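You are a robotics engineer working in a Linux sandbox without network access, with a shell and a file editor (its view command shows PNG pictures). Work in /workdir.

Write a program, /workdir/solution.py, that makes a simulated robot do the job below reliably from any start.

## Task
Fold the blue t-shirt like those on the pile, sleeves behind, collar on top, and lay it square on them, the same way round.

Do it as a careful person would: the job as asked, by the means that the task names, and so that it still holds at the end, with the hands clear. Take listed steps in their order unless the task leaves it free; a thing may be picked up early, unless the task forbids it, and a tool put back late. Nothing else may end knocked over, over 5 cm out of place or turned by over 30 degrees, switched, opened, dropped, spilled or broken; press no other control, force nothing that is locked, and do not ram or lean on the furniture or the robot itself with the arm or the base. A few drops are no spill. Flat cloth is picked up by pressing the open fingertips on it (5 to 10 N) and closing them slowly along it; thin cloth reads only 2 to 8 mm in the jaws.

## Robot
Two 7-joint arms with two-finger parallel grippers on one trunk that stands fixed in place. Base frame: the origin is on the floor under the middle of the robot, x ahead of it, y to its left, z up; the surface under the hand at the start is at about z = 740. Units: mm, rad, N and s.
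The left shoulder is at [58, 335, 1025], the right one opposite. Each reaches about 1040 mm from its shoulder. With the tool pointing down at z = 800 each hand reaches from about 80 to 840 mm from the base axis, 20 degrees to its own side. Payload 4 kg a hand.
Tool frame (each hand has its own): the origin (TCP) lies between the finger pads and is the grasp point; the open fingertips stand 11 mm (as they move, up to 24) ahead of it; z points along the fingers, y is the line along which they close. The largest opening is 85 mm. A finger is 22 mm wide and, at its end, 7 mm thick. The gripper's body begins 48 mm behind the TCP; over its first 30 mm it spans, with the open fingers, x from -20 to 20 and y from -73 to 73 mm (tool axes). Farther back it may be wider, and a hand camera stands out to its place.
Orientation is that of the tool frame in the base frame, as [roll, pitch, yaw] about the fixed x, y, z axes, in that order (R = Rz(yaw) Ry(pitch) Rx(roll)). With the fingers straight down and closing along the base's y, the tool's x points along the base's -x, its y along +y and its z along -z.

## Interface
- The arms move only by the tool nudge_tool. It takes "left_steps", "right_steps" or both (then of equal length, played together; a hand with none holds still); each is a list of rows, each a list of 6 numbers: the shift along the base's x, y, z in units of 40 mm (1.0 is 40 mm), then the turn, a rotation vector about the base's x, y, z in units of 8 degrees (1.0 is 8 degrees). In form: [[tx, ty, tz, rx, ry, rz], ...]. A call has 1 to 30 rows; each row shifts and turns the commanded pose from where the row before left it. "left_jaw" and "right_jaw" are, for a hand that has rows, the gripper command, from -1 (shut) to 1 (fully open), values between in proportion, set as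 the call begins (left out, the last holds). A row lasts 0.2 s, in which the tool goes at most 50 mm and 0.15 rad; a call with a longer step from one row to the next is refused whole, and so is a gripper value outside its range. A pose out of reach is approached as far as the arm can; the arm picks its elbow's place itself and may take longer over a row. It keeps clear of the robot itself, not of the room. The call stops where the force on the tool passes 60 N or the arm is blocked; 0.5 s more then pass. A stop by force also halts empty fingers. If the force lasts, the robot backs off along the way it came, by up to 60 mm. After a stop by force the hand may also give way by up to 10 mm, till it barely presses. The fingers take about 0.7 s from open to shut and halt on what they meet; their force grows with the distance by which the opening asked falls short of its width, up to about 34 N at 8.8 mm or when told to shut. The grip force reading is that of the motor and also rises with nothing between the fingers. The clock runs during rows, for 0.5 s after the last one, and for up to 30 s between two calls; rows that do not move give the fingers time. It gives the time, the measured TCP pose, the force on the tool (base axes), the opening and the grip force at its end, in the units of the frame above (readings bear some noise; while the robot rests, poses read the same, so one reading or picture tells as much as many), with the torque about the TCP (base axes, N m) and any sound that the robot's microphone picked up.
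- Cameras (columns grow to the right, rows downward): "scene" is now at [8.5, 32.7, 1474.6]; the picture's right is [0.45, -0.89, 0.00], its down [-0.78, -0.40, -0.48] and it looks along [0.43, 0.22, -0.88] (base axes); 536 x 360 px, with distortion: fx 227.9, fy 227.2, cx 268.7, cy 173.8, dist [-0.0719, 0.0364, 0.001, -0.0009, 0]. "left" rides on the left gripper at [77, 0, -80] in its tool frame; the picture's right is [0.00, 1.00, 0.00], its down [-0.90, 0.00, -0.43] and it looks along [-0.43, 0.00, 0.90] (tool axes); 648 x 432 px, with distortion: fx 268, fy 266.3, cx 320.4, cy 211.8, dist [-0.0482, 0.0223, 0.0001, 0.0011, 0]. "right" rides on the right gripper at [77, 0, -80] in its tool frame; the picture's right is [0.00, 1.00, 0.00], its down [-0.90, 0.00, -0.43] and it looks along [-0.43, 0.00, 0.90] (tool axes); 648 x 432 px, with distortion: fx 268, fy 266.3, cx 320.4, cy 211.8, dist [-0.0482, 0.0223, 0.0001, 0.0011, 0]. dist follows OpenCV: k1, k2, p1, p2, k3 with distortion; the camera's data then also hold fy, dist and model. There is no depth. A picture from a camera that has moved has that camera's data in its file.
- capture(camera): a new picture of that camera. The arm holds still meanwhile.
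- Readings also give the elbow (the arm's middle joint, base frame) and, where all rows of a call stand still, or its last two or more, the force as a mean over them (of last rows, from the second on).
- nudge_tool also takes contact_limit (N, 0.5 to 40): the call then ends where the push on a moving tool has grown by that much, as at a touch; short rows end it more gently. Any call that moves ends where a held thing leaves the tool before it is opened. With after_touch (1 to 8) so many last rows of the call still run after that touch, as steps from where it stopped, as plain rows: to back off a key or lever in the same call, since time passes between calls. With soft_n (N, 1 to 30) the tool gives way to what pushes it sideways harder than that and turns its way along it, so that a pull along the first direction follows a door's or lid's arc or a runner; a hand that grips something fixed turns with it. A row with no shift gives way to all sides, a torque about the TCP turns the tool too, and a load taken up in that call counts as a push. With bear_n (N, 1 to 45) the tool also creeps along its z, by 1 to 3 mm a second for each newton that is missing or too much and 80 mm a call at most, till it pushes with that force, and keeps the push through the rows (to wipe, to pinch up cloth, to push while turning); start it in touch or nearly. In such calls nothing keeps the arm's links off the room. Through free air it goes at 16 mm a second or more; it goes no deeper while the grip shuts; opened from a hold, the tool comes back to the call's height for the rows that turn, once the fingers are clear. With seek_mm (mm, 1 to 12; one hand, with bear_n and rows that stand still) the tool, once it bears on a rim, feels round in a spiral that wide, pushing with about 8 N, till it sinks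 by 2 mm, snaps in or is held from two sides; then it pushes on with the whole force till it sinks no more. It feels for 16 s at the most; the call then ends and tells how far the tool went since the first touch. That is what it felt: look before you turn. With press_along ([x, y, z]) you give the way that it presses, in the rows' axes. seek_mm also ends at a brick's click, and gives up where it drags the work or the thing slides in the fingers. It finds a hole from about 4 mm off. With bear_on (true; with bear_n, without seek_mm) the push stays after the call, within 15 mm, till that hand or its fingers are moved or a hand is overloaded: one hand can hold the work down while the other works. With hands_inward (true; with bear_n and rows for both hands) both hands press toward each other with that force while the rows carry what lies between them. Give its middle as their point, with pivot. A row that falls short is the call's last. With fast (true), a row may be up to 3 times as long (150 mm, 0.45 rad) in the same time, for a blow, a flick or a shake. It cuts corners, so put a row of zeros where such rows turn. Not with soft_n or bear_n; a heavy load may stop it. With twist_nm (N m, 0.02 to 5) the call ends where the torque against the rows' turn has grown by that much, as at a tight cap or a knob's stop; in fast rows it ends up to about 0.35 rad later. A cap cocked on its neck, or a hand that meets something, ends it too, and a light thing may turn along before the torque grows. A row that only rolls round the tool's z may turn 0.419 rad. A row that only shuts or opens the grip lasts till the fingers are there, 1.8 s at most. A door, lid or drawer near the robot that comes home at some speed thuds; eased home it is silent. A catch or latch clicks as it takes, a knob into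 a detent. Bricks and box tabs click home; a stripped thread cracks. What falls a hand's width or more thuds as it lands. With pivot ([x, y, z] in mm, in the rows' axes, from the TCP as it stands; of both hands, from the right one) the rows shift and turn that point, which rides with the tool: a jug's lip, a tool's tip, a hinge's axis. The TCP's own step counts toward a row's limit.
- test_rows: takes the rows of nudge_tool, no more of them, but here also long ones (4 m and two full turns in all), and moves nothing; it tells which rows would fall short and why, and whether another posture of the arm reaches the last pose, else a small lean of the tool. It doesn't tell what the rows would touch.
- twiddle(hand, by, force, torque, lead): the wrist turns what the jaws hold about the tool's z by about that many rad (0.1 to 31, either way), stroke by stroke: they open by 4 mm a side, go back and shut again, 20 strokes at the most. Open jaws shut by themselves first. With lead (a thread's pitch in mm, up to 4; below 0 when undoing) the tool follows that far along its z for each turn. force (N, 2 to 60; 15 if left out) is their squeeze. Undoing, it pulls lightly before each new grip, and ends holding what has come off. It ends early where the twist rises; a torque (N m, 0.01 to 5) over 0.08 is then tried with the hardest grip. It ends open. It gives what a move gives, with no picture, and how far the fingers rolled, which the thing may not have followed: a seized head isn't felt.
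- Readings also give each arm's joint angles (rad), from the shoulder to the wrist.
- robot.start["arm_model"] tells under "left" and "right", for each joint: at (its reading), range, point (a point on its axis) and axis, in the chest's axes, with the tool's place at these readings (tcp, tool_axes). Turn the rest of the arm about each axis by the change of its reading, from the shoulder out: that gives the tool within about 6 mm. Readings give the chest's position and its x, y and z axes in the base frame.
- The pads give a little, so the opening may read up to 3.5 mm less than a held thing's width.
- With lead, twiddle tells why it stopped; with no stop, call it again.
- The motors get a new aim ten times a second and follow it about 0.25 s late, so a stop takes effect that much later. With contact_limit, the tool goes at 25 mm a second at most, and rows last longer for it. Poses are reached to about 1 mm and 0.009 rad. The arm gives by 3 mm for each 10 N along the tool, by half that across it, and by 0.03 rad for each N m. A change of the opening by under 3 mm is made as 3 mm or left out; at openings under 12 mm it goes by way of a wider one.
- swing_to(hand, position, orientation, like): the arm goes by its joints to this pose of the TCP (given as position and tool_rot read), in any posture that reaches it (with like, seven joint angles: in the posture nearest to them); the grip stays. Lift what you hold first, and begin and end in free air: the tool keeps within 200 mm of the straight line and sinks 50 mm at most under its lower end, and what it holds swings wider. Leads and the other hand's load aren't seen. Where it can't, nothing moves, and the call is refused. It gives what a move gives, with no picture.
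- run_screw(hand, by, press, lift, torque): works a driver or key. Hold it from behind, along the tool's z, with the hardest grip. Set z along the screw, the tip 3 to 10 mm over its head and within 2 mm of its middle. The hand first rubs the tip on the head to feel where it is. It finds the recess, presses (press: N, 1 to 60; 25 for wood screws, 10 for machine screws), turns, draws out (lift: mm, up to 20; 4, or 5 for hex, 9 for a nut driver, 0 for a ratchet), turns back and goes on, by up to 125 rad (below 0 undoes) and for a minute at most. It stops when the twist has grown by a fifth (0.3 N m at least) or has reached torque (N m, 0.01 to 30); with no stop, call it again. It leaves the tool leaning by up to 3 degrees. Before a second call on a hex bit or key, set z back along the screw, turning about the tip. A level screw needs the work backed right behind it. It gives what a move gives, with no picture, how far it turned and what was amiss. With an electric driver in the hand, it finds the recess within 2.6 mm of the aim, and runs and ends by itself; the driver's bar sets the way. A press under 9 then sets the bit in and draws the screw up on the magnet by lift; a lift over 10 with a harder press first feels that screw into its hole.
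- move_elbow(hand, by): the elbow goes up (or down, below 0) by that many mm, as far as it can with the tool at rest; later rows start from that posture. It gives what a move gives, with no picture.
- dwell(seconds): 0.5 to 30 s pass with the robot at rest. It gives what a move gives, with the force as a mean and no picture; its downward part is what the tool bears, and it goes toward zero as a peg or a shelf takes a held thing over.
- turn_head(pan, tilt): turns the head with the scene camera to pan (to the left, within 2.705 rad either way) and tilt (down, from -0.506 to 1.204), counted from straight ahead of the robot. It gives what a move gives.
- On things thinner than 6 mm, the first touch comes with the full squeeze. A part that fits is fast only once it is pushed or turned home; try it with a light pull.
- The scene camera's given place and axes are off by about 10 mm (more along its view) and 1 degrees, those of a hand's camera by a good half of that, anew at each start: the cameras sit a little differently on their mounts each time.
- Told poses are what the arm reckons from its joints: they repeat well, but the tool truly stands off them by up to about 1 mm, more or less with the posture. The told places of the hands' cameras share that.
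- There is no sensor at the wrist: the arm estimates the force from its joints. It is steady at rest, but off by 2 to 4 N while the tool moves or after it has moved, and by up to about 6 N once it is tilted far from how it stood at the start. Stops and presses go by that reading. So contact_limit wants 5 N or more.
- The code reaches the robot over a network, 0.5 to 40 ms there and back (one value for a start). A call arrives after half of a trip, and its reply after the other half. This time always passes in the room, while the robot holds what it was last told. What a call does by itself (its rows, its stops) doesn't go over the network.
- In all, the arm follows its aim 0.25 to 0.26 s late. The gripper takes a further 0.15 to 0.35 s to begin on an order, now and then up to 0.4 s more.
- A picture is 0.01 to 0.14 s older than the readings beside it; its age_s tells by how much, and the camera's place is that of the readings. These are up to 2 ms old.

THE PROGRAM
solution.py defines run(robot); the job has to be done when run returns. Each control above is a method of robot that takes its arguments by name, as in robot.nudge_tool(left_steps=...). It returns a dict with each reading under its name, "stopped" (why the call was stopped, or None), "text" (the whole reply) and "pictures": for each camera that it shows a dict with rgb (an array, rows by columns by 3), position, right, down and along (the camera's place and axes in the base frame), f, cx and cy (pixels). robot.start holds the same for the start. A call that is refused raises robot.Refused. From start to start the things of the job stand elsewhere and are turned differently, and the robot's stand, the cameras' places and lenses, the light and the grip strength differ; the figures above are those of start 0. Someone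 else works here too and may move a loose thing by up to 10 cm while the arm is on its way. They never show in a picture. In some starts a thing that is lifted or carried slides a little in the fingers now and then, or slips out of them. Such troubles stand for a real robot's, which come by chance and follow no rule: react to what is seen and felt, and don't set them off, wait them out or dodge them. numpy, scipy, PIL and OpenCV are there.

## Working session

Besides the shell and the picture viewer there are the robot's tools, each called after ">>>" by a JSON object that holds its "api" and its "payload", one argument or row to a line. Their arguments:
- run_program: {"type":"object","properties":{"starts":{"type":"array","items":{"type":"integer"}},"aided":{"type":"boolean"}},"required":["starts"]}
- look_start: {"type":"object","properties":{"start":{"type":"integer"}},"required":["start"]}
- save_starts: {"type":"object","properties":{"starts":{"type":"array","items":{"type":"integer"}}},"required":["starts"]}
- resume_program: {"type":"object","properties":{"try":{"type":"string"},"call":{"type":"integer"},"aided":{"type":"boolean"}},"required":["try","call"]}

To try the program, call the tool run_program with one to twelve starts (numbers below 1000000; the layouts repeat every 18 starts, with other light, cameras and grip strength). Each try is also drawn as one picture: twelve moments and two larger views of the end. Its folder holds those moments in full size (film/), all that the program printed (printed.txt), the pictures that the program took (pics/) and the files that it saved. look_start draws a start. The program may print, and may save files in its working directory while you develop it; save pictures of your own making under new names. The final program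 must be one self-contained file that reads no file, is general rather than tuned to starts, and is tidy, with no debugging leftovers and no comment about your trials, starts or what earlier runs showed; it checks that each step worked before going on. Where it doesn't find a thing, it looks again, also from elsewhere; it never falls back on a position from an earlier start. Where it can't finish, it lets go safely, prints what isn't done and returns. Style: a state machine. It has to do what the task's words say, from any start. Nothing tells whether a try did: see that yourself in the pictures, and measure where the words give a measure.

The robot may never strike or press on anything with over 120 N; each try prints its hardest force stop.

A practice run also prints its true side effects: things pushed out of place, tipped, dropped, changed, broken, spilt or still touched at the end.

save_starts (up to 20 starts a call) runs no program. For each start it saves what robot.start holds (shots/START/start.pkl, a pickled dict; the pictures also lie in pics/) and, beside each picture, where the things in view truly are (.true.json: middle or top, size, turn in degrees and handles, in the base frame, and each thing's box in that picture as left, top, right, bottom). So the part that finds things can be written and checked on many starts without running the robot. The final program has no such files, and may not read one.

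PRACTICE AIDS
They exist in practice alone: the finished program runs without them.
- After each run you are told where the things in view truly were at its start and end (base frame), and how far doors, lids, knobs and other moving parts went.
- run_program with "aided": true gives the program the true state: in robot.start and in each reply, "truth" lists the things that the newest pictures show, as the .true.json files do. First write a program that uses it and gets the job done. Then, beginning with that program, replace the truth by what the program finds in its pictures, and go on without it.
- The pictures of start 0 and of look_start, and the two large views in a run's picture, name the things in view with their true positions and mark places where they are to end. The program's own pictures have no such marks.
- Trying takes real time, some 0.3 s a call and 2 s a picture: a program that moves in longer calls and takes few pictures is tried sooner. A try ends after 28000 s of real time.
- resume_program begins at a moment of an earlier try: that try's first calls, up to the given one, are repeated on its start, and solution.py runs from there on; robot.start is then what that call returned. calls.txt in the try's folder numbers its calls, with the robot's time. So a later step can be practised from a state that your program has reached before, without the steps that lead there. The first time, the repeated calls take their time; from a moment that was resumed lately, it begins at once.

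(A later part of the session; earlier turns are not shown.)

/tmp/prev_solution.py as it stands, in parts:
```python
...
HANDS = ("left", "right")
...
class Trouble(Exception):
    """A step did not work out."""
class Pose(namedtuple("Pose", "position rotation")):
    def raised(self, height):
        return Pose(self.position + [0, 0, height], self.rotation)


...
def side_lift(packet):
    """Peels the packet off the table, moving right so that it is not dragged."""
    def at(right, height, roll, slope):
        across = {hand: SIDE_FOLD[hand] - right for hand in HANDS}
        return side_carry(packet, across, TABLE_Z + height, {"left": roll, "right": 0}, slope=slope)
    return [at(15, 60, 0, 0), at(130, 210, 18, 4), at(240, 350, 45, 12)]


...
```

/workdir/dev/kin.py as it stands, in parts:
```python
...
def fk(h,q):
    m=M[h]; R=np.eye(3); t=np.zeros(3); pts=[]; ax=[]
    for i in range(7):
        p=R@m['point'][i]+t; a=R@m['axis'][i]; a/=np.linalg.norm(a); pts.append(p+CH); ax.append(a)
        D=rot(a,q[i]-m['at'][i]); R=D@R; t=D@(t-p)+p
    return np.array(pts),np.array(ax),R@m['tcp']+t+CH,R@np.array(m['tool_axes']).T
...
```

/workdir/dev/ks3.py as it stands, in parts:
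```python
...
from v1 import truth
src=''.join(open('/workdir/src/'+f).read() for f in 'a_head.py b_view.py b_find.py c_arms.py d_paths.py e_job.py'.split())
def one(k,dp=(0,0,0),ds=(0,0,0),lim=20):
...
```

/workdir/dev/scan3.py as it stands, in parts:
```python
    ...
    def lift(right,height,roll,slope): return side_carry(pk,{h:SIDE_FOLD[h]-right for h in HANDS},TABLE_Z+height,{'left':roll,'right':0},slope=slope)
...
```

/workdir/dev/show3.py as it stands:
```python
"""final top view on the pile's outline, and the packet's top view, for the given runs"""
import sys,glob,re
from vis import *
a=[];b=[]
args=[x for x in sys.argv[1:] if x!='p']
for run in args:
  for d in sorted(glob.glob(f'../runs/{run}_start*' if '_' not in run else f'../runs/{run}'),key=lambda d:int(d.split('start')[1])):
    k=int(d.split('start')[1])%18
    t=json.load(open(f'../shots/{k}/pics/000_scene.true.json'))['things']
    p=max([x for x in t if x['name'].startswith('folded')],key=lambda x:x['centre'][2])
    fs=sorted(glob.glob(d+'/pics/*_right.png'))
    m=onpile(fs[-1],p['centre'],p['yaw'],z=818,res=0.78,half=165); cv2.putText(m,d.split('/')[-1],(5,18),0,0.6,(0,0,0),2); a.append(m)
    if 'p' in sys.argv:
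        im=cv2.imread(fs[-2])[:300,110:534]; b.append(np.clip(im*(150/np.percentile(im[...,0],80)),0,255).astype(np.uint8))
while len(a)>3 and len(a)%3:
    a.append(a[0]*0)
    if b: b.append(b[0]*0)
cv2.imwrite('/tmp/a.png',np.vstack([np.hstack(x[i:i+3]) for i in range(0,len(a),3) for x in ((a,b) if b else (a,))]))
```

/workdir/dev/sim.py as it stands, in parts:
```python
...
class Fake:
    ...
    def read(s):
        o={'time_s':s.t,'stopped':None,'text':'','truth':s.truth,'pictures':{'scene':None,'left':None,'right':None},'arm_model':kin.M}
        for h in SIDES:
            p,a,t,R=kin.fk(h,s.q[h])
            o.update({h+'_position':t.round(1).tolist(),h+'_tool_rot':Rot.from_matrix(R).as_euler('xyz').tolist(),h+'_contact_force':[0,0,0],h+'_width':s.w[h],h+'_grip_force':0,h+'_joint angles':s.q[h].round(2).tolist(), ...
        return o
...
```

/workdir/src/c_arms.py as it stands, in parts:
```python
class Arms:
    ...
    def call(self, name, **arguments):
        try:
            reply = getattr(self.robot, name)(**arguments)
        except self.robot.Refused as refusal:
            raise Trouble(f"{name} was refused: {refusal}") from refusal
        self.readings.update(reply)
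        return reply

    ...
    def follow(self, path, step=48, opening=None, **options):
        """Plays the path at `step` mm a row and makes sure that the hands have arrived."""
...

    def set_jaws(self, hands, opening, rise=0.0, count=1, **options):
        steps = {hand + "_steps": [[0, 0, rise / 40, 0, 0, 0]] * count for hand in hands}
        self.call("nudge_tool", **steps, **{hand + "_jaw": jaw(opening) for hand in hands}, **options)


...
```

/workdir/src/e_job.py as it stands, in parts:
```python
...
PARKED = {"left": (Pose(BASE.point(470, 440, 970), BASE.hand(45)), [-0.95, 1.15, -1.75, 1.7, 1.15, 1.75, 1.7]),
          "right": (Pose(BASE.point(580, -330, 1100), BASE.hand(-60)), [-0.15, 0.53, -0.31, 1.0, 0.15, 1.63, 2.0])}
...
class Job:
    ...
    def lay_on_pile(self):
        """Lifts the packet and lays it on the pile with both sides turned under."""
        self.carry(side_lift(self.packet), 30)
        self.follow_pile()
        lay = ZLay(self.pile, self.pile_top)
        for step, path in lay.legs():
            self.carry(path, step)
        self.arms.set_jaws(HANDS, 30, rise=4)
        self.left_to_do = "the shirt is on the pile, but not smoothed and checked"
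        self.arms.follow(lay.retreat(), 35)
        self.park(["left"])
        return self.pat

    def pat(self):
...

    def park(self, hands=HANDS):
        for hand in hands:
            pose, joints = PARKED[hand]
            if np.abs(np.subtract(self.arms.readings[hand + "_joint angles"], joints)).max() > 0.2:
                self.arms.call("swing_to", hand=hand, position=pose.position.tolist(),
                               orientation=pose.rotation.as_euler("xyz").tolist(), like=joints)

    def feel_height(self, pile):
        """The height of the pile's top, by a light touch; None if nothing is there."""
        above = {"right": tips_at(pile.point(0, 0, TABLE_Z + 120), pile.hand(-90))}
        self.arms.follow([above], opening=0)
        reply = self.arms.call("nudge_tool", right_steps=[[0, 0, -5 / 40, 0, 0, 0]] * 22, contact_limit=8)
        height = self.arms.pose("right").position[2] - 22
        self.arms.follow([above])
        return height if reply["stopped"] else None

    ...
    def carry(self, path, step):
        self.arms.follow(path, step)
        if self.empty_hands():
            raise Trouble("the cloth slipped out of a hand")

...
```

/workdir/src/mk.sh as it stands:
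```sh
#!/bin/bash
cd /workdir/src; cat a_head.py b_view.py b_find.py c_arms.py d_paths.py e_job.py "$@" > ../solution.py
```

View /workdir/runs/031_start2004/film.png

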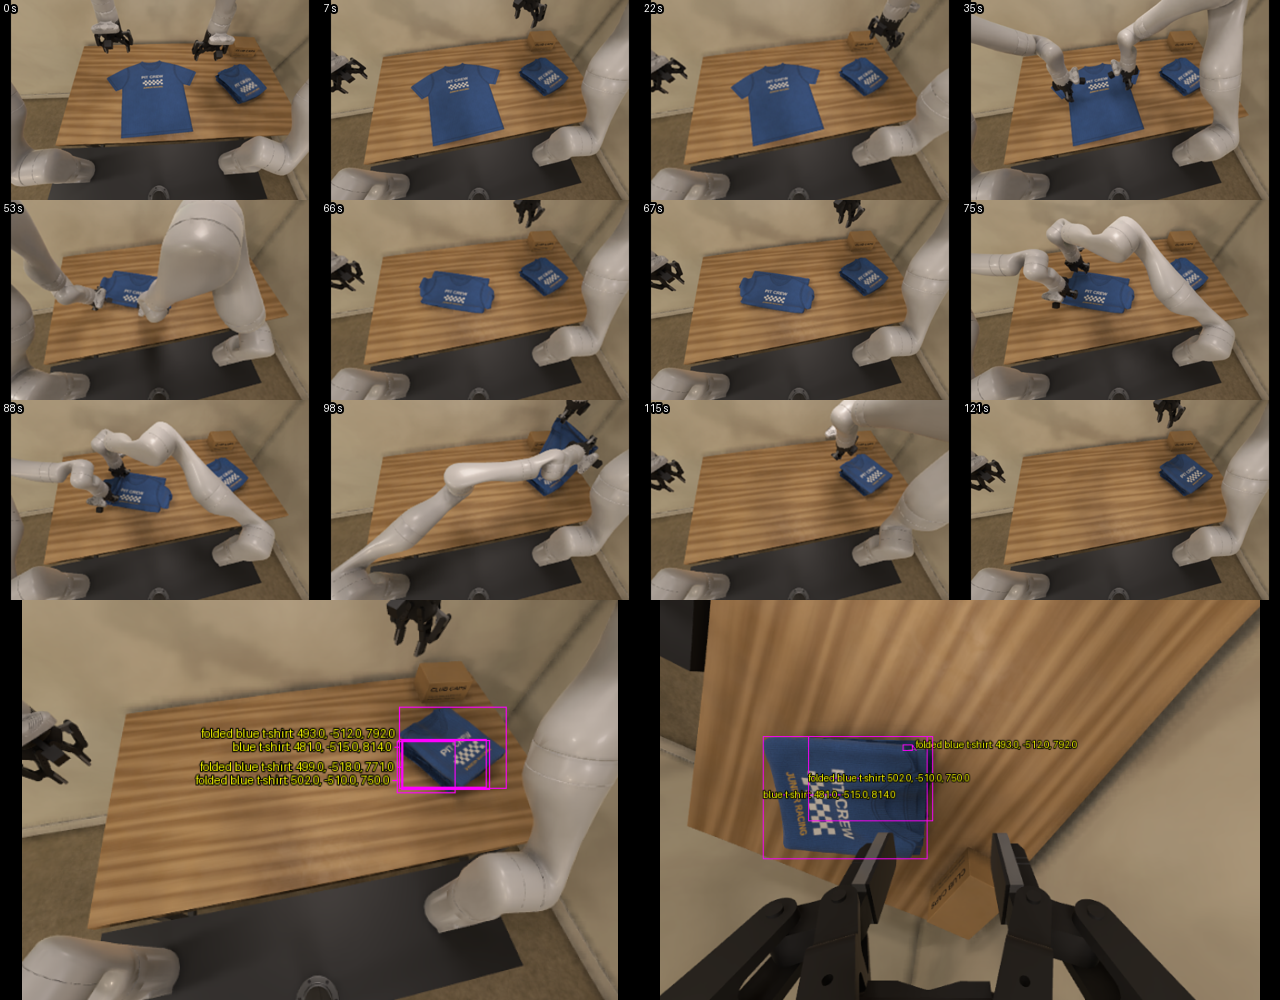

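```bash
cd /workdir/src; python3 - <<'EOF'
s=open('e_job.py').read()
s=s.replace('''        self.park(["left"])
        return self.pat
''','''        self.arms.follow([{"left": PARKED["left"][0]}])
        return self.pat
''')
a=s.index('    def park('); b=s.index('    def feel_height(')
s=s[:a]+'''    def park(self):
        for hand, (pose, joints) in PARKED.items():
            if np.abs(np.subtract(self.arms.readings[hand + "_joint angles"], joints)).max() > 0.2:
                self.arms.swing(hand, pose, joints)

'''+s[b:]
open('e_job.py','w').write(s)
s=open('c_arms.py').read()
s=s.replace('''    def set_jaws(self''','''    def swing(self, hand, pose, joints):
        """Takes the arm to the pose in the posture of `joints`; where no way is found, starts from higher up."""
        goal = {"hand": hand, "position": pose.position.tolist(), "orientation": pose.rotation.as_euler("xyz").tolist()}
        for _ in range(3):
            with suppress(Trouble):
                return self.call("swing_to", like=joints, **goal)
            self.follow([{hand: self.pose(hand).raised(35)}])
        raise Trouble(f"the {hand} arm found no way to its place")

    def set_jaws(self''')
open('c_arms.py','w').write(s)
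EOF
./mk.sh; cd ../dev; python3 ks3.py | awk 'NF>1'; cat > /tmp/t3.py <<'EOF'
import sys; sys.path.insert(0,'/workdir/dev')
from ks3 import *
from multiprocessing import Pool
def f(a): return a,one(a[0],a[1],lim=12)
if __name__=='__main__':
    rng=np.random.default_rng(0)
    jobs=[(k,tuple((rng.uniform(-1,1,3)*[4,4,2]).round(1).tolist())) for k in (3,5,6,7,8,11,16,17) for i in range(8)]
    with Pool(2) as p:
        for a,o in p.map(f,jobs):
            if o: print(a,o)
EOF
python3 /tmp/t3.py; python3 show3.py 031;  python3 -c "
import cv2; a=cv2.imread('/tmp/a.png'); cv2.imwrite('/tmp/a.png',cv2.resize(a,None,fx=.7,fy=.7,interpolation=cv2.INTER_AREA))"
```

```text
6 lay_on_pile#21:l6=-6 pat#22:l6=-6 pat#23:l6=-6 pat#24:l6=-6 pat#25:l6=-6 pat#26:l6=-6 pat#27:l6=-6 pat#28:l6=-6 pat#29:l6=-6 inspect#30:l6=-6
7 carry#17:fore-upper=18 carry#18:fore-upper=19
8 carry#19:l5=18 lay_on_pile#21:l6=-1 pat#22:l6=-1 pat#23:l6=-1 pat#24:l6=-1 pat#25:l6=-1 pat#26:l6=-1 pat#27:l6=-1 pat#28:l6=-1 pat#29:l6=-1 inspect#30:l6=-1
16 lay_on_pile#21:l5=-37 pat#22:l5=-37 pat#23:l5=-37 pat#24:l5=-37 pat#25:l5=-37 pat#26:l5=-37 pat#27:l5=-37 pat#28:l5=-37 pat#29:l5=-37 inspect#30:l5=-37
(6, (-3.3, 2.7, 1.1)) lay_on_pile#21:l6=-6 pat#22:l6=-6 pat#23:l6=-6 pat#24:l6=-6 pat#25:l6=-6 pat#26:l6=-6 pat#27:l6=-6 pat#28:l6=-6 pat#29:l6=-6 inspect#30:l6=-6
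(6, (-2.1, 3.0, -1.8)) lay_on_pile#21:l6=-8 pat#22:l6=-8 pat#23:l6=-8 pat#24:l6=-8 pat#25:l6=-8 pat#26:l6=-8 pat#27:l6=-8 pat#28:l6=-8 pat#29:l6=-8 inspect#30:l6=-8
(6, (-1.3, -2.8, -0.2)) lay_on_pile#21:l6=-6 pat#22:l6=-6 pat#23:l6=-6 pat#24:l6=-6 pat#25:l6=-6 pat#26:l6=-6 pat#27:l6=-6 pat#28:l6=-6 pat#29:l6=-6 inspect#30:l6=-6
(6, (2.4, -2.2, -1.8)) lay_on_pile#21:l6=-7 pat#22:l6=-7 pat#23:l6=-7 pat#24:l6=-7 pat#25:l6=-7 pat#26:l6=-7 pat#27:l6=-7 pat#28:l6=-7 pat#29:l6=-7 inspect#30:l6=-7
(6, (-0.8, -2.4, -1.6)) lay_on_pile#21:l6=-7 pat#22:l6=-7 pat#23:l6=-7 pat#24:l6=-7 pat#25:l6=-7 pat#26:l6=-7 pat#27:l6=-7 pat#28:l6=-7 pat#29:l6=-7 inspect#30:l6=-7
(6, (0.6, -1.6, 0.7)) lay_on_pile#21:l6=-6 pat#22:l6=-6 pat#23:l6=-6 pat#24:l6=-6 pat#25:l6=-6 pat#26:l6=-6 pat#27:l6=-6 pat#28:l6=-6 pat#29:l6=-6 inspect#30:l6=-6
(6, (-2.4, 3.5, -0.5)) lay_on_pile#21:l6=-7 pat#22:l6=-7 pat#23:l6=-7 pat#24:l6=-7 pat#25:l6=-7 pat#26:l6=-7 pat#27:l6=-7 pat#28:l6=-7 pat#29:l6=-7 inspect#30:l6=-7
(6, (-3.2, 1.0, 1.7)) lay_on_pile#21:l6=-5 pat#22:l6=-5 pat#23:l6=-5 pat#24:l6=-5 pat#25:l6=-5 pat#26:l6=-5 pat#27:l6=-5 pat#28:l6=-5 pat#29:l6=-5 inspect#30:l6=-5
(8, (-2.8, 3.8, 1.6)) lay_on_pile#21:l6=-4 pat#22:l6=-4 pat#23:l6=-4 pat#24:l6=-4 pat#25:l6=-4 pat#26:l6=-4 pat#27:l6=-4 pat#28:l6=-4 pat#29:l6=-4 inspect#30:l6=-4
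(8, (2.6, -0.2, -1.1)) lay_on_pile#21:l6=4 pat#22:l6=4 pat#23:l6=4 pat#24:l6=4 pat#25:l6=4 pat#26:l6=4 pat#27:l6=4 pat#28:l6=4 pat#29:l6=4 inspect#30:l6=4
(8, (2.4, 3.4, -0.9)) lay_on_pile#21:l6=3 pat#22:l6=3 pat#23:l6=3 pat#24:l6=3 pat#25:l6=3 pat#26:l6=3 pat#27:l6=3 pat#28:l6=3 pat#29:l6=3 inspect#30:l6=3
(8, (0.3, -0.5, 1.7)) lay_on_pile#21:l6=-3 pat#22:l6=-3 pat#23:l6=-3 pat#24:l6=-3 pat#25:l6=-3 pat#26:l6=-3 pat#27:l6=-3 pat#28:l6=-3 pat#29:l6=-3 inspect#30:l6=-3
(8, (-3.7, 1.9, 0.5)) lay_on_pile#21:l6=-4 pat#22:l6=-4 pat#23:l6=-4 pat#24:l6=-4 pat#25:l6=-4 pat#26:l6=-4 pat#27:l6=-4 pat#28:l6=-4 pat#29:l6=-4 inspect#30:l6=-4
(8, (-3.8, 1.8, -1.9)) lay_on_pile#21:l6=5 pat#22:l6=5 pat#23:l6=5 pat#24:l6=5 pat#25:l6=5 pat#26:l6=5 pat#27:l6=5 pat#28:l6=5 pat#29:l6=5 inspect#30:l6=5
(8, (2.1, 0.1, 1.7)) lay_on_pile#21:l6=-3 pat#22:l6=-3 pat#23:l6=-3 pat#24:l6=-3 pat#25:l6=-3 pat#26:l6=-3 pat#27:l6=-3 pat#28:l6=-3 pat#29:l6=-3 inspect#30:l6=-3
(8, (-3.5, 2.7, -1.7)) lay_on_pile#21:l6=5 pat#22:l6=5 pat#23:l6=5 pat#24:l6=5 pat#25:l6=5 pat#26:l6=5 pat#27:l6=5 pat#28:l6=5 pat#29:l6=5 inspect#30:l6=5
(16, (-0.7, 3.3, -1.8)) lay_on_pile#21:l5=-36 pat#22:l5=-36 pat#23:l5=-36 pat#24:l5=-36 pat#25:l5=-36 pat#26:l5=-36 pat#27:l5=-36 pat#28:l5=-36 pat#29:l5=-36 inspect#30:l5=-36
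(16, (2.6, -0.7, 1.3)) lay_on_pile#21:l5=-39 pat#22:l5=-39 pat#23:l5=-39 pat#24:l5=-39 pat#25:l5=-39 pat#26:l5=-39 pat#27:l5=-39 pat#28:l5=-39 pat#29:l5=-39 inspect#30:l5=-39
(16, (-3.9, -1.1, -1.7)) lay_on_pile#21:l5=-36 pat#22:l5=-36 pat#23:l5=-36 pat#24:l5=-36 pat#25:l5=-36 pat#26:l5=-36 pat#27:l5=-36 pat#28:l5=-36 pat#29:l5=-36 inspect#30:l5=-36
(16, (1.2, -1.8, 0.8)) lay_on_pile#21:l5=-38 pat#22:l5=-38 pat#23:l5=-38 pat#24:l5=-38 pat#25:l5=-38 pat#26:l5=-38 pat#27:l5=-38 pat#28:l5=-38 pat#29:l5=-38 inspect#30:l5=-38
(16, (3.6, -3.0, 1.5)) lay_on_pile#21:l5=-39 pat#22:l5=-39 pat#23:l5=-39 pat#24:l5=-39 pat#25:l5=-39 pat#26:l5=-39 pat#27:l5=-39 pat#28:l5=-39 pat#29:l5=-39 inspect#30:l5=-39
(16, (-3.5, -1.0, -0.3)) lay_on_pile#21:l5=-38 pat#22:l5=-38 pat#23:l5=-38 pat#24:l5=-38 pat#25:l5=-38 pat#26:l5=-38 pat#27:l5=-38 pat#28:l5=-38 pat#29:l5=-38 inspect#30:l5=-38
(16, (-0.1, 3.8, 1.1)) lay_on_pile#21:l5=-40 pat#22:l5=-40 pat#23:l5=-40 pat#24:l5=-40 pat#25:l5=-40 pat#26:l5=-40 pat#27:l5=-40 pat#28:l5=-40 pat#29:l5=-40 inspect#30:l5=-40
(16, (-1.5, -1.8, 1.5)) lay_on_pile#21:l5=-41 pat#22:l5=-41 pat#23:l5=-41 pat#24:l5=-41 pat#25:l5=-41 pat#26:l5=-41 pat#27:l5=-41 pat#28:l5=-41 pat#29:l5=-41 inspect#30:l5=-41
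```

View /tmp/a.png

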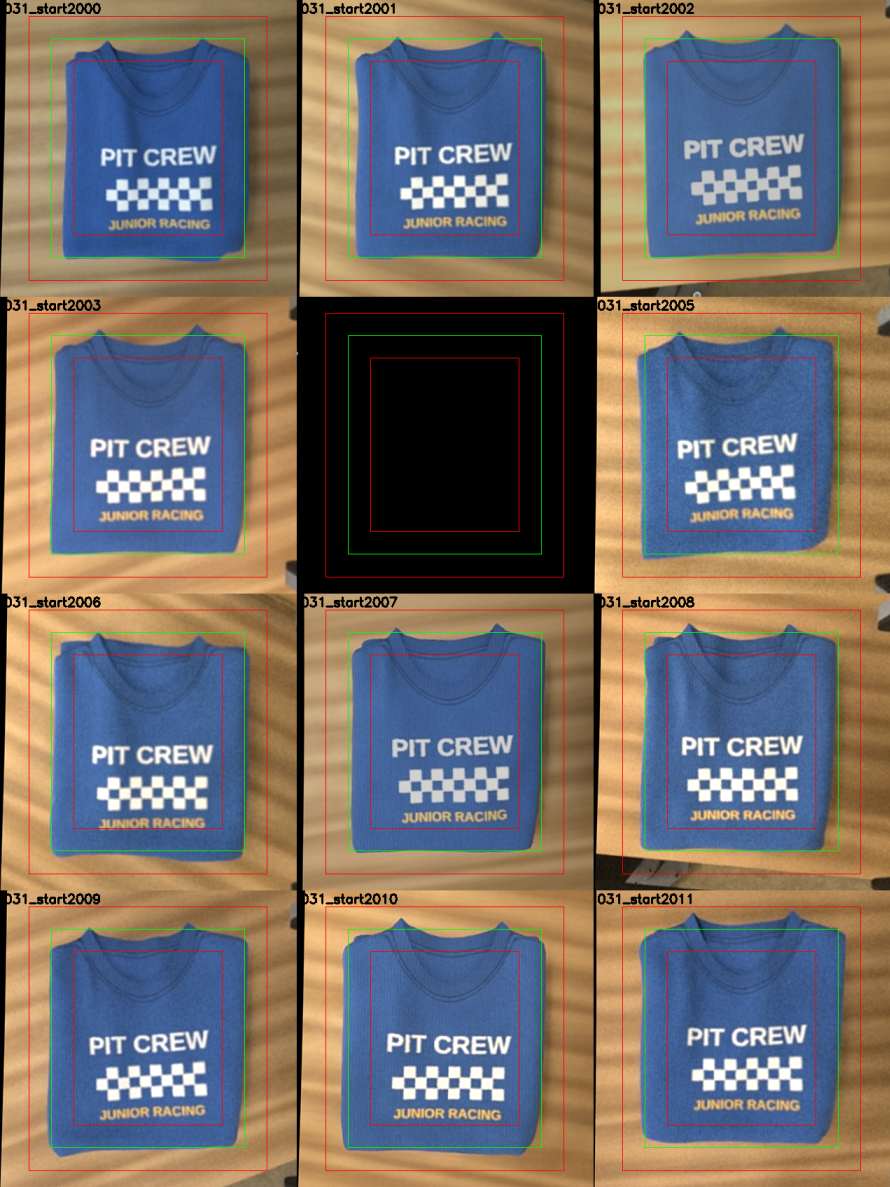

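```bash
cd /workdir/src; python3 - <<'EOF'
s=open('e_job.py').read()
s=s.replace('''        self.carry(side_lift(self.packet), 30)
''','''        lift = side_lift(self.packet)
        self.carry(lift, 30)
''')
s=s.replace('''        self.arms.follow([{"left": PARKED["left"][0]}])
''','''        self.arms.follow([{"left": lift[-1]["left"]}])
        self.park(["left"])
''')
s=s.replace('''    def park(self):
        for hand, (pose, joints) in PARKED.items():
''','''    def park(self, hands=HANDS):
        for hand in hands:
            pose, joints = PARKED[hand]
''')
open('e_job.py','w').write(s)
EOF
./mk.sh; cd ../dev; python3 ks3.py | awk 'NF>1' | cut -c1-150; python3 /tmp/t3.py | cut -c1-150; cat > /tmp/t4.py <<'EOF'
import sys; sys.path.insert(0,'/workdir/dev')
import sim,ks3,numpy as np,kin
o=sim.Fake.swing_to; log=[]
def sw(s,hand,**k):
    q0=s.q[hand].copy(); r=o(s,hand,**k); P=np.array([kin.fk(hand,q0+(s.q[hand]-q0)*t)[2] for t in np.linspace(0,1,21)])
    d=P[-1]-P[0]; u=np.clip((P-P[0])@d/(d@d),0,1); log.append('%s%d/%d'%(hand[0],np.linalg.norm(P-P[0]-u[:,None]*d,axis=1).max(),min(P[0,2],P[-1,2])-P[:,2].min())); return r
sim.Fake.swing_to=sw
for k in range(18):
    log.clear(); ks3.one(k); print(k,*log[2:])
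EOF
python3 /tmp/t4.py
```

```text
7 carry#17:fore-upper=18 carry#18:fore-upper=19
8 carry#19:l5=18
10 lay_on_pile#21:grip-wrist=-7
12 lay_on_pile#21:grip-wrist=7
17 lay_on_pile#21:grip-wrist=-12
(17, (3.1, 0.1, -0.6)) lay_on_pile#21:grip-wrist=-9
(17, (4.0, -1.5, -1.3)) lay_on_pile#21:grip-wrist=-8
(17, (3.0, 2.5, 0.7)) lay_on_pile#21:grip-wrist=-12
(17, (3.7, 3.4, 1.0)) lay_on_pile#21:grip-wrist=-12
(17, (2.9, -2.0, -1.4)) lay_on_pile#21:grip-wrist=-8
(17, (1.4, 1.7, -1.3)) lay_on_pile#21:grip-wrist=-9
(17, (-0.8, 3.3, 0.2)) lay_on_pile#21:grip-wrist=-13
(17, (0.6, -2.4, 0.1)) lay_on_pile#21:grip-wrist=-12
0 r7/0 l9/1 r37/0 l72/0 r14/0
1 r15/0 l9/2 r37/0 l73/0 r21/0
2 r5/0 l10/1 r37/0 l73/0 r8/0
3 r1/0 l10/1 r37/0 l74/0 r7/0
4 r4/0 l10/1 r37/0 l72/0 r16/0
5 r10/0 l9/1 r37/0 l77/0 r18/0
6 r8/0 l9/1 r37/0 l76/0 r12/0
7 r16/0 l10/1 r37/0 l74/0 r21/0
8 r6/0 l10/1 r37/0 l76/0 r9/0
9 r2/0 l9/1 r37/0 l72/0 r13/0
10 r9/0 l10/1 r37/0 l73/0 r12/0
11 r14/0 l9/1 r37/0 l76/0 r30/0
12 r6/0 l10/1 r37/0 l73/0 r10/0
13 r10/0 l5/0 r41/0 l317/0 r7/0
14 r7/0 l10/1 r37/0 l72/0 r19/0
15 r5/0 l10/1 r37/0 l75/0 r7/0
16 r166/0 l5/0 r41/0 l319/0 r10/0
17 r9/0 l8/1 r39/0 l71/0 r1/0
```

```bash
cd /workdir/src; python3 - <<'EOF'
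s=open('e_job.py').read()
s=s.replace('''        lift = side_lift(self.packet)
        self.carry(lift, 30)
''','''        self.carry(side_lift(self.packet), 30)
''')
s=s.replace('''        self.arms.follow([{"left": lift[-1]["left"]}])
''','')
open('e_job.py','w').write(s)
EOF
cd ../dev; for v in "160, 150, 0.5" "160, 220, 0.5" "160, 220, 0.5, 20" "200, 230, 0, 25"; do sed -i "s/self.at(113, 50, 1), self.at([^)]*)/self.at(113, 50, 1), self.at($v)/" ../src/d_paths.py; echo "== $v"; python3 /tmp/t4.py | awk '{printf "%s:%s ",$1,$5}'; echo; python3 ks3.py | awk 'NF>1' | cut -c1-120; done
```

```text
== 160, 150, 0.5
0:l197/20 1:l210/20 2:l170/25 3:l191/22 4:l196/21 5:l135/9 6:l246/37 7:l214/21 8:l233/39 9:l183/23 10:l189/19 11:l172/20 12:l188/20 13:l178/19 14:l201/21 15:l110/31 16:l184/17 17:l168/22 
7 carry#17:fore-upper=18 carry#18:fore-upper=19
8 carry#19:l5=18
== 160, 220, 0.5
0:l187/6 1:l200/8 2:l153/9 3:l181/8 4:l185/7 5:l130/5 6:l236/25 7:l203/8 8:l221/26 9:l167/9 10:l180/5 11:l161/7 12:l179/6 13:l171/4 14:l189/8 15:l100/12 16:l185/2 17:l159/7 
7 carry#17:fore-upper=18 carry#18:fore-upper=19
8 carry#19:l5=18
== 160, 220, 0.5, 20
0:l164/2 1:l176/3 2:l126/3 3:l160/3 4:l157/2 5:l130/0 6:l216/14 7:l180/3 8:l199/14 9:l137/3 10:l159/0 11:l152/1 12:l158/1 13:l121/0 14:l161/3 15:l94/3 16:l113/0 17:l143/1 
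7 carry#17:fore-upper=18 carry#18:fore-upper=19
8 carry#19:l5=18
== 200, 230, 0, 25
0:l136/0 1:l149/0 2:l104/0 3:l136/0 4:l128/0 5:l122/0 6:l189/4 7:l154/0 8:l171/4 9:l113/0 10:l131/0 11:l140/0 12:l131/0 13:l93/0 14:l133/0 15:l82/0 16:l88/0 17:l123/0 
7 carry#17:fore-upper=18 carry#18:fore-upper=19
8 carry#19:l5=18
```

```bash
cd /workdir/dev; sed -i "s/self.at(113, 50, 1), self.at([^)]*)/self.at(113, 50, 1), self.at(225, 230, upright=30)/" ../src/d_paths.py; python3 /tmp/t4.py | awk '{printf "%s:%s ",$1,$5}'; echo; python3 ks3.py | awk 'NF>1' | cut -c1-120; python3 /tmp/t3.py | cut -c1-120; cd ../src; ./mk.sh; awk 'length>120{print FILENAME": "FNR": "length}' ../solution.py; diff ../dev/solution_031.py ../solution.py; cp ../solution.py ../dev/solution_032.py; python3 -c "print([(k,k%18) for k in (3012,3014,3020,3021,3022,3023,3024,3025,3030,3048,3032,3029)])"
```

```text
0:l125/0 1:l138/0 2:l93/0 3:l127/0 4:l115/0 5:l115/0 6:l178/1 7:l144/0 8:l160/1 9:l102/0 10:l120/0 11:l131/0 12:l121/0 13:l82/0 14:l121/0 15:l74/0 16:l78/0 17:l115/0 
7 carry#17:fore-upper=18 carry#18:fore-upper=19
8 carry#19:l5=18
17 lay_on_pile#20:fore-fore=2
(17, (3.1, 0.1, -0.6)) lay_on_pile#20:fore-fore=4
(17, (4.0, -1.5, -1.3)) lay_on_pile#20:fore-fore=5
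(17, (3.0, 2.5, 0.7)) lay_on_pile#20:fore-fore=1
(17, (3.7, 3.4, 1.0)) lay_on_pile#20:fore-fore=0
(17, (2.9, -2.0, -1.4)) lay_on_pile#20:fore-fore=5
(17, (1.4, 1.7, -1.3)) lay_on_pile#20:fore-fore=6
(17, (-0.8, 3.3, 0.2)) lay_on_pile#20:fore-fore=2
(17, (0.6, -2.4, 0.1)) lay_on_pile#20:fore-fore=2
325a326,334
>     def swing(self, hand, pose, joints):
>         """Takes the arm to the pose in the posture of `joints`; where no way is found, starts from higher up."""
>         goal = {"hand": hand, "position": pose.position.tolist(), "orientation": pose.rotation.as_euler("xyz").tolist()}
>         for _ in range(3):
>             with suppress(Trouble):
>                 return self.call("swing_to", like=joints, **goal)
>             self.follow([{hand: self.pose(hand).raised(35)}])
>         raise Trouble(f"the {hand} arm found no way to its place")
> 
422c431
<         return [self.at(113, 50, 1), self.at(160, 150, 0.5)]
---
>         return [self.at(113, 50, 1), self.at(225, 230, upright=30)]
601,602c610
<                 self.arms.call("swing_to", hand=hand, position=pose.position.tolist(),
<                                orientation=pose.rotation.as_euler("xyz").tolist(), like=joints)
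---
>                 self.arms.swing(hand, pose, joints)
[(3012, 6), (3014, 8), (3020, 14), (3021, 15), (3022, 16), (3023, 17), (3024, 0), (3025, 1), (3030, 6), (3048, 6), (3032, 8), (3029, 5)]
```

```bash
cd /workdir/dev; sed -i "s/self.at(225, 230, upright=30)/self.at(200, 230, upright=25)/" ../src/d_paths.py; python3 ks3.py | awk 'NF>1' | cut -c1-120; python3 /tmp/t3.py | cut -c1-120; cd ../src; ./mk.sh; cp ../solution.py ../dev/solution_032.py
```

```text
7 carry#17:fore-upper=18 carry#18:fore-upper=19
8 carry#19:l5=18
```

>>> {"api": "run_program", "payload": {
  "starts": [3012,3014,3020,3021,3022,3023,3024,3025,3030,3048,3032,3029]
}}

```text
start 3012: the program ran to its end; ended at 130 s after 60 calls; force stops 0; side effects: none; picture: runs/032_start3012/film.png
truly, at the start (base frame, mm): blue t-shirt middle [471.0, 8.0, 742.0], its own corners (two of the hem, then the upper outer ends) [[202.0, 177.0, 742.0], [221.0, -188.0, 743.0], [612.0, -260.0, 743.0], [584.0, 288.0, 743.0]], the middle of its top edge [695.0, 19.0, 742.0], 100% lying open; folded blue t-shirt middle [493.0, -512.0, 792.0], turned -65.0 degrees; folded blue t-shirt middle [499.0, -518.0, 771.0], turned -64.0 degrees; folded blue t-shirt middle [502.0, -510.0, 750.0], turned -67.0 degrees
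truly, at the end (base frame, mm): blue t-shirt middle [488.0, -513.0, 813.0], its own corners (two of the hem, then the upper outer ends) [[574.0, -427.0, 804.0], [606.0, -486.0, 804.0], [501.0, -450.0, 803.0], [513.0, -542.0, 811.0]], the middle of its top edge [596.0, -461.0, 810.0], 28% lying open; folded blue t-shirt middle [493.0, -512.0, 792.0], turned -65.0 degrees; folded blue t-shirt middle [499.0, -518.0, 771.0], turned -64.0 degrees; folded blue t-shirt middle [502.0, -510.0, 750.0], turned -67.0 degrees

start 3014: the program ran to its end; ended at 127 s after 62 calls; force stops 0; side effects: none; picture: runs/032_start3014/film.png
truly, at the start (base frame, mm): blue t-shirt middle [534.0, 68.0, 742.0], its own corners (two of the hem, then the upper outer ends) [[263.0, 233.0, 742.0], [287.0, -131.0, 743.0], [678.0, -198.0, 743.0], [643.0, 350.0, 743.0]], the middle of its top edge [758.0, 82.0, 742.0], 100% lying open; folded blue t-shirt middle [543.0, -484.0, 792.0], turned -66.0 degrees; folded blue t-shirt middle [549.0, -490.0, 771.0], turned -65.0 degrees; folded blue t-shirt middle [552.0, -482.0, 750.0], turned -68.0 degrees
truly, at the end (base frame, mm): blue t-shirt middle [537.0, -490.0, 812.0], its own corners (two of the hem, then the upper outer ends) [[626.0, -399.0, 806.0], [657.0, -477.0, 803.0], [561.0, -438.0, 803.0], [562.0, -513.0, 816.0]], the middle of its top edge [646.0, -437.0, 810.0], 30% lying open; folded blue t-shirt middle [543.0, -484.0, 792.0], turned -66.0 degrees; folded blue t-shirt middle [549.0, -490.0, 771.0], turned -65.0 degrees; folded blue t-shirt middle [552.0, -482.0, 750.0], turned -68.0 degrees

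start 3020: the program ran to its end; ended at 132 s after 60 calls; force stops 0; side effects: none; picture: runs/032_start3020/film.png
truly, at the start (base frame, mm): blue t-shirt middle [465.0, 61.0, 742.0], its own corners (two of the hem, then the upper outer ends) [[206.0, 244.0, 742.0], [205.0, -121.0, 743.0], [591.0, -214.0, 742.0], [592.0, 335.0, 743.0]], the middle of its top edge [689.0, 61.0, 742.0], 100% lying open; folded blue t-shirt middle [402.0, -443.0, 792.0], turned -97.0 degrees; folded blue t-shirt middle [404.0, -455.0, 771.0], turned -95.0 degrees; folded blue t-shirt middle [410.0, -451.0, 750.0], turned -98.0 degrees
truly, at the end (base frame, mm): blue t-shirt middle [394.0, -443.0, 814.0], its own corners (two of the hem, then the upper outer ends) [[512.0, -416.0, 804.0], [502.0, -483.0, 804.0], [445.0, -403.0, 803.0], [407.0, -481.0, 812.0]], the middle of its top edge [517.0, -457.0, 812.0], 28% lying open; folded blue t-shirt middle [402.0, -443.0, 792.0], turned -97.0 degrees; folded blue t-shirt middle [404.0, -455.0, 771.0], turned -95.0 degrees; folded blue t-shirt middle [410.0, -451.0, 750.0], turned -98.0 degrees; cap carton middle [785.0, -570.0, 785.0], turned -94.0 degrees

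start 3021: the program ran to its end; ended at 141 s after 60 calls; force stops 0; side effects: none; picture: runs/032_start3021/film.png
truly, at the start (base frame, mm): blue t-shirt middle [499.0, 147.0, 742.0], its own corners (two of the hem, then the upper outer ends) [[224.0, 305.0, 742.0], [257.0, -58.0, 743.0], [650.0, -115.0, 743.0], [600.0, 432.0, 743.0]], the middle of its top edge [722.0, 167.0, 742.0], 100% lying open; folded blue t-shirt middle [495.0, -353.0, 792.0], turned -107.0 degrees; folded blue t-shirt middle [496.0, -365.0, 771.0], turned -106.0 degrees; folded blue t-shirt middle [503.0, -359.0, 750.0], turned -109.0 degrees
truly, at the end (base frame, mm): blue t-shirt middle [491.0, -352.0, 813.0], its own corners (two of the hem, then the upper outer ends) [[614.0, -352.0, 804.0], [598.0, -423.0, 803.0], [564.0, -329.0, 803.0], [487.0, -386.0, 812.0]], the middle of its top edge [604.0, -386.0, 812.0], 29% lying open; folded blue t-shirt middle [495.0, -353.0, 792.0], turned -107.0 degrees; folded blue t-shirt middle [496.0, -365.0, 771.0], turned -106.0 degrees; folded blue t-shirt middle [503.0, -359.0, 750.0], turned -109.0 degrees; cap carton middle [785.0, -470.0, 785.0], turned -94.0 degrees

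start 3022: the program ran to its end; ended at 140 s after 60 calls; force stops 0; side effects: none; picture: runs/032_start3022/film.png
truly, at the start (base frame, mm): blue t-shirt middle [469.0, 108.0, 742.0], its own corners (two of the hem, then the upper outer ends) [[224.0, 311.0, 742.0], [196.0, -53.0, 743.0], [574.0, -175.0, 743.0], [617.0, 372.0, 743.0]], the middle of its top edge [692.0, 91.0, 742.0], 100% lying open; folded blue t-shirt middle [387.0, -291.0, 792.0], turned -103.0 degrees; folded blue t-shirt middle [387.0, -306.0, 771.0], turned -102.0 degrees; folded blue t-shirt middle [394.0, -299.0, 750.0], turned -105.0 degrees
truly, at the end (base frame, mm): blue t-shirt middle [378.0, -290.0, 814.0], its own corners (two of the hem, then the upper outer ends) [[489.0, -287.0, 803.0], [482.0, -354.0, 803.0], [429.0, -258.0, 803.0], [383.0, -312.0, 819.0]], the middle of its top edge [500.0, -316.0, 810.0], 29% lying open; folded blue t-shirt middle [387.0, -291.0, 792.0], turned -103.0 degrees; folded blue t-shirt middle [387.0, -306.0, 771.0], turned -102.0 degrees; folded blue t-shirt middle [394.0, -299.0, 750.0], turned -105.0 degrees; cap carton middle [785.0, -470.0, 785.0], turned -94.0 degrees

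start 3023: the program ran to its end; ended at 132 s after 62 calls; force stops 0; side effects: none; picture: runs/032_start3023/film.png
truly, at the start (base frame, mm): blue t-shirt middle [507.0, 124.0, 742.0], its own corners (two of the hem, then the upper outer ends) [[242.0, 299.0, 742.0], [253.0, -66.0, 743.0], [642.0, -146.0, 743.0], [625.0, 403.0, 743.0]], the middle of its top edge [731.0, 131.0, 742.0], 100% lying open; folded blue t-shirt middle [512.0, -338.0, 792.0], turned -64.0 degrees; folded blue t-shirt middle [518.0, -343.0, 771.0], turned -63.0 degrees; folded blue t-shirt middle [520.0, -335.0, 750.0], turned -66.0 degrees
truly, at the end (base frame, mm): blue t-shirt middle [502.0, -341.0, 813.0], its own corners (two of the hem, then the upper outer ends) [[581.0, -260.0, 804.0], [641.0, -338.0, 803.0], [541.0, -285.0, 804.0], [521.0, -363.0, 816.0]], the middle of its top edge [609.0, -283.0, 810.0], 29% lying open; folded blue t-shirt middle [512.0, -338.0, 792.0], turned -64.0 degrees; folded blue t-shirt middle [518.0, -343.0, 771.0], turned -63.0 degrees; folded blue t-shirt middle [520.0, -335.0, 750.0], turned -66.0 degrees; cap carton middle [835.0, -470.0, 785.0], turned -94.0 degrees

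start 3024: the program ran to its end; ended at 129 s after 60 calls; force stops 0; side effects: none; picture: runs/032_start3024/film.png
truly, at the start (base frame, mm): blue t-shirt middle [476.0, 49.0, 742.0], its own corners (two of the hem, then the upper outer ends) [[195.0, 197.0, 742.0], [242.0, -165.0, 743.0], [637.0, -207.0, 742.0], [567.0, 337.0, 743.0]], the middle of its top edge [698.0, 78.0, 742.0], 100% lying open; folded blue t-shirt middle [412.0, -420.0, 792.0], turned -88.0 degrees; folded blue t-shirt middle [419.0, -424.0, 771.0], turned -87.0 degrees; folded blue t-shirt middle [421.0, -420.0, 750.0], turned -90.0 degrees
truly, at the end (base frame, mm): blue t-shirt middle [410.0, -418.0, 813.0], its own corners (two of the hem, then the upper outer ends) [[523.0, -382.0, 804.0], [532.0, -447.0, 803.0], [457.0, -369.0, 803.0], [424.0, -457.0, 813.0]], the middle of its top edge [532.0, -417.0, 810.0], 28% lying open; folded blue t-shirt middle [412.0, -420.0, 792.0], turned -88.0 degrees; folded blue t-shirt middle [419.0, -424.0, 771.0], turned -87.0 degrees; folded blue t-shirt middle [421.0, -420.0, 750.0], turned -90.0 degrees; cap carton middle [785.0, -570.0, 785.0], turned -94.0 degrees

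start 3025: the program ran to its end; ended at 140 s after 60 calls; force stops 0; side effects: none; picture: runs/032_start3025/film.png
truly, at the start (base frame, mm): blue t-shirt middle [499.0, -118.0, 742.0], its own corners (two of the hem, then the upper outer ends) [[240.0, 65.0, 742.0], [239.0, -300.0, 743.0], [625.0, -393.0, 743.0], [626.0, 156.0, 743.0]], the middle of its top edge [723.0, -118.0, 742.0], 100% lying open; folded blue t-shirt middle [386.0, -466.0, 792.0], turned -90.0 degrees; folded blue t-shirt middle [391.0, -471.0, 771.0], turned -88.0 degrees; folded blue t-shirt middle [393.0, -467.0, 750.0], turned -91.0 degrees
truly, at the end (base frame, mm): blue t-shirt middle [378.0, -466.0, 813.0], its own corners (two of the hem, then the upper outer ends) [[495.0, -433.0, 804.0], [494.0, -518.0, 804.0], [424.0, -422.0, 803.0], [391.0, -500.0, 818.0]], the middle of its top edge [496.0, -468.0, 810.0], 29% lying open; folded blue t-shirt middle [386.0, -466.0, 792.0], turned -90.0 degrees; folded blue t-shirt middle [391.0, -471.0, 771.0], turned -88.0 degrees; folded blue t-shirt middle [393.0, -467.0, 750.0], turned -91.0 degrees

start 3030: the program ran to its end; ended at 129 s after 60 calls; force stops 0; side effects: none; picture: runs/032_start3030/film.png
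truly, at the start (base frame, mm): blue t-shirt middle [471.0, 8.0, 742.0], its own corners (two of the hem, then the upper outer ends) [[202.0, 177.0, 742.0], [221.0, -188.0, 743.0], [612.0, -260.0, 743.0], [584.0, 288.0, 743.0]], the middle of its top edge [695.0, 19.0, 742.0], 100% lying open; folded blue t-shirt middle [493.0, -512.0, 792.0], turned -65.0 degrees; folded blue t-shirt middle [499.0, -518.0, 771.0], turned -64.0 degrees; folded blue t-shirt middle [502.0, -510.0, 750.0], turned -67.0 degrees
truly, at the end (base frame, mm): blue t-shirt middle [490.0, -513.0, 814.0], its own corners (two of the hem, then the upper outer ends) [[580.0, -424.0, 803.0], [617.0, -494.0, 803.0], [497.0, -458.0, 803.0], [520.0, -539.0, 811.0]], the middle of its top edge [599.0, -465.0, 810.0], 29% lying open; folded blue t-shirt middle [493.0, -512.0, 792.0], turned -65.0 degrees; folded blue t-shirt middle [499.0, -518.0, 771.0], turned -64.0 degrees; folded blue t-shirt middle [502.0, -510.0, 750.0], turned -67.0 degrees

start 3048: the program ran to its end; ended at 127 s after 60 calls; force stops 0; side effects: none; picture: runs/032_start3048/film.png
truly, at the start (base frame, mm): blue t-shirt middle [471.0, 8.0, 742.0], its own corners (two of the hem, then the upper outer ends) [[202.0, 177.0, 742.0], [221.0, -188.0, 743.0], [612.0, -260.0, 743.0], [584.0, 288.0, 743.0]], the middle of its top edge [695.0, 19.0, 742.0], 100% lying open; folded blue t-shirt middle [493.0, -512.0, 792.0], turned -65.0 degrees; folded blue t-shirt middle [499.0, -518.0, 771.0], turned -64.0 degrees; folded blue t-shirt middle [502.0, -510.0, 750.0], turned -67.0 degrees
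truly, at the end (base frame, mm): blue t-shirt middle [486.0, -515.0, 813.0], its own corners (two of the hem, then the upper outer ends) [[580.0, -433.0, 804.0], [592.0, -488.0, 804.0], [479.0, -457.0, 803.0], [530.0, -529.0, 811.0]], the middle of its top edge [605.0, -474.0, 810.0], 29% lying open; folded blue t-shirt middle [493.0, -512.0, 792.0], turned -65.0 degrees; folded blue t-shirt middle [499.0, -518.0, 771.0], turned -64.0 degrees; folded blue t-shirt middle [502.0, -510.0, 750.0], turned -67.0 degrees

start 3032: the program ran to its end; ended at 130 s after 60 calls; force stops 0; side effects: none; picture: runs/032_start3032/film.png
truly, at the start (base frame, mm): blue t-shirt middle [534.0, 68.0, 742.0], its own corners (two of the hem, then the upper outer ends) [[263.0, 233.0, 742.0], [287.0, -131.0, 743.0], [678.0, -198.0, 743.0], [643.0, 350.0, 743.0]], the middle of its top edge [758.0, 82.0, 742.0], 100% lying open; folded blue t-shirt middle [543.0, -484.0, 792.0], turned -66.0 degrees; folded blue t-shirt middle [549.0, -490.0, 771.0], turned -65.0 degrees
truly, at the end (base frame, mm): blue t-shirt middle [537.0, -487.0, 812.0], its own corners (two of the hem, then the upper outer ends) [[629.0, -405.0, 804.0], [668.0, -485.0, 804.0], [553.0, -435.0, 803.0], [575.0, -509.0, 809.0]], the middle of its top edge [649.0, -443.0, 810.0], 30% lying open; folded blue t-shirt middle [543.0, -484.0, 792.0], turned -66.0 degrees; folded blue t-shirt middle [549.0, -490.0, 771.0], turned -65.0 degrees; folded blue t-shirt middle [552.0, -482.0, 750.0], turned -68.0 degrees

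start 3029: the program ran to its end; ended at 126 s after 60 calls; force stops 0; side effects: none; picture: runs/032_start3029/film.png
truly, at the start (base frame, mm): blue t-shirt middle [501.0, -20.0, 742.0], its own corners (two of the hem, then the upper outer ends) [[243.0, 164.0, 742.0], [240.0, -201.0, 743.0], [626.0, -295.0, 743.0], [630.0, 253.0, 743.0]], the middle of its top edge [725.0, -22.0, 742.0], 100% lying open; folded blue t-shirt middle [505.0, -531.0, 792.0], turned -110.0 degrees; folded blue t-shirt middle [504.0, -541.0, 771.0], turned -109.0 degrees; folded blue t-shirt middle [512.0, -535.0, 750.0], turned -112.0 degrees
truly, at the end (base frame, mm): blue t-shirt middle [503.0, -533.0, 813.0], its own corners (two of the hem, then the upper outer ends) [[624.0, -520.0, 805.0], [611.0, -624.0, 798.0], [570.0, -517.0, 803.0], [498.0, -562.0, 811.0]], the middle of its top edge [614.0, -566.0, 809.0], 30% lying open; folded blue t-shirt middle [505.0, -531.0, 792.0], turned -110.0 degrees; folded blue t-shirt middle [504.0, -541.0, 771.0], turned -109.0 degrees; folded blue t-shirt middle [512.0, -535.0, 750.0], turned -112.0 degrees
```

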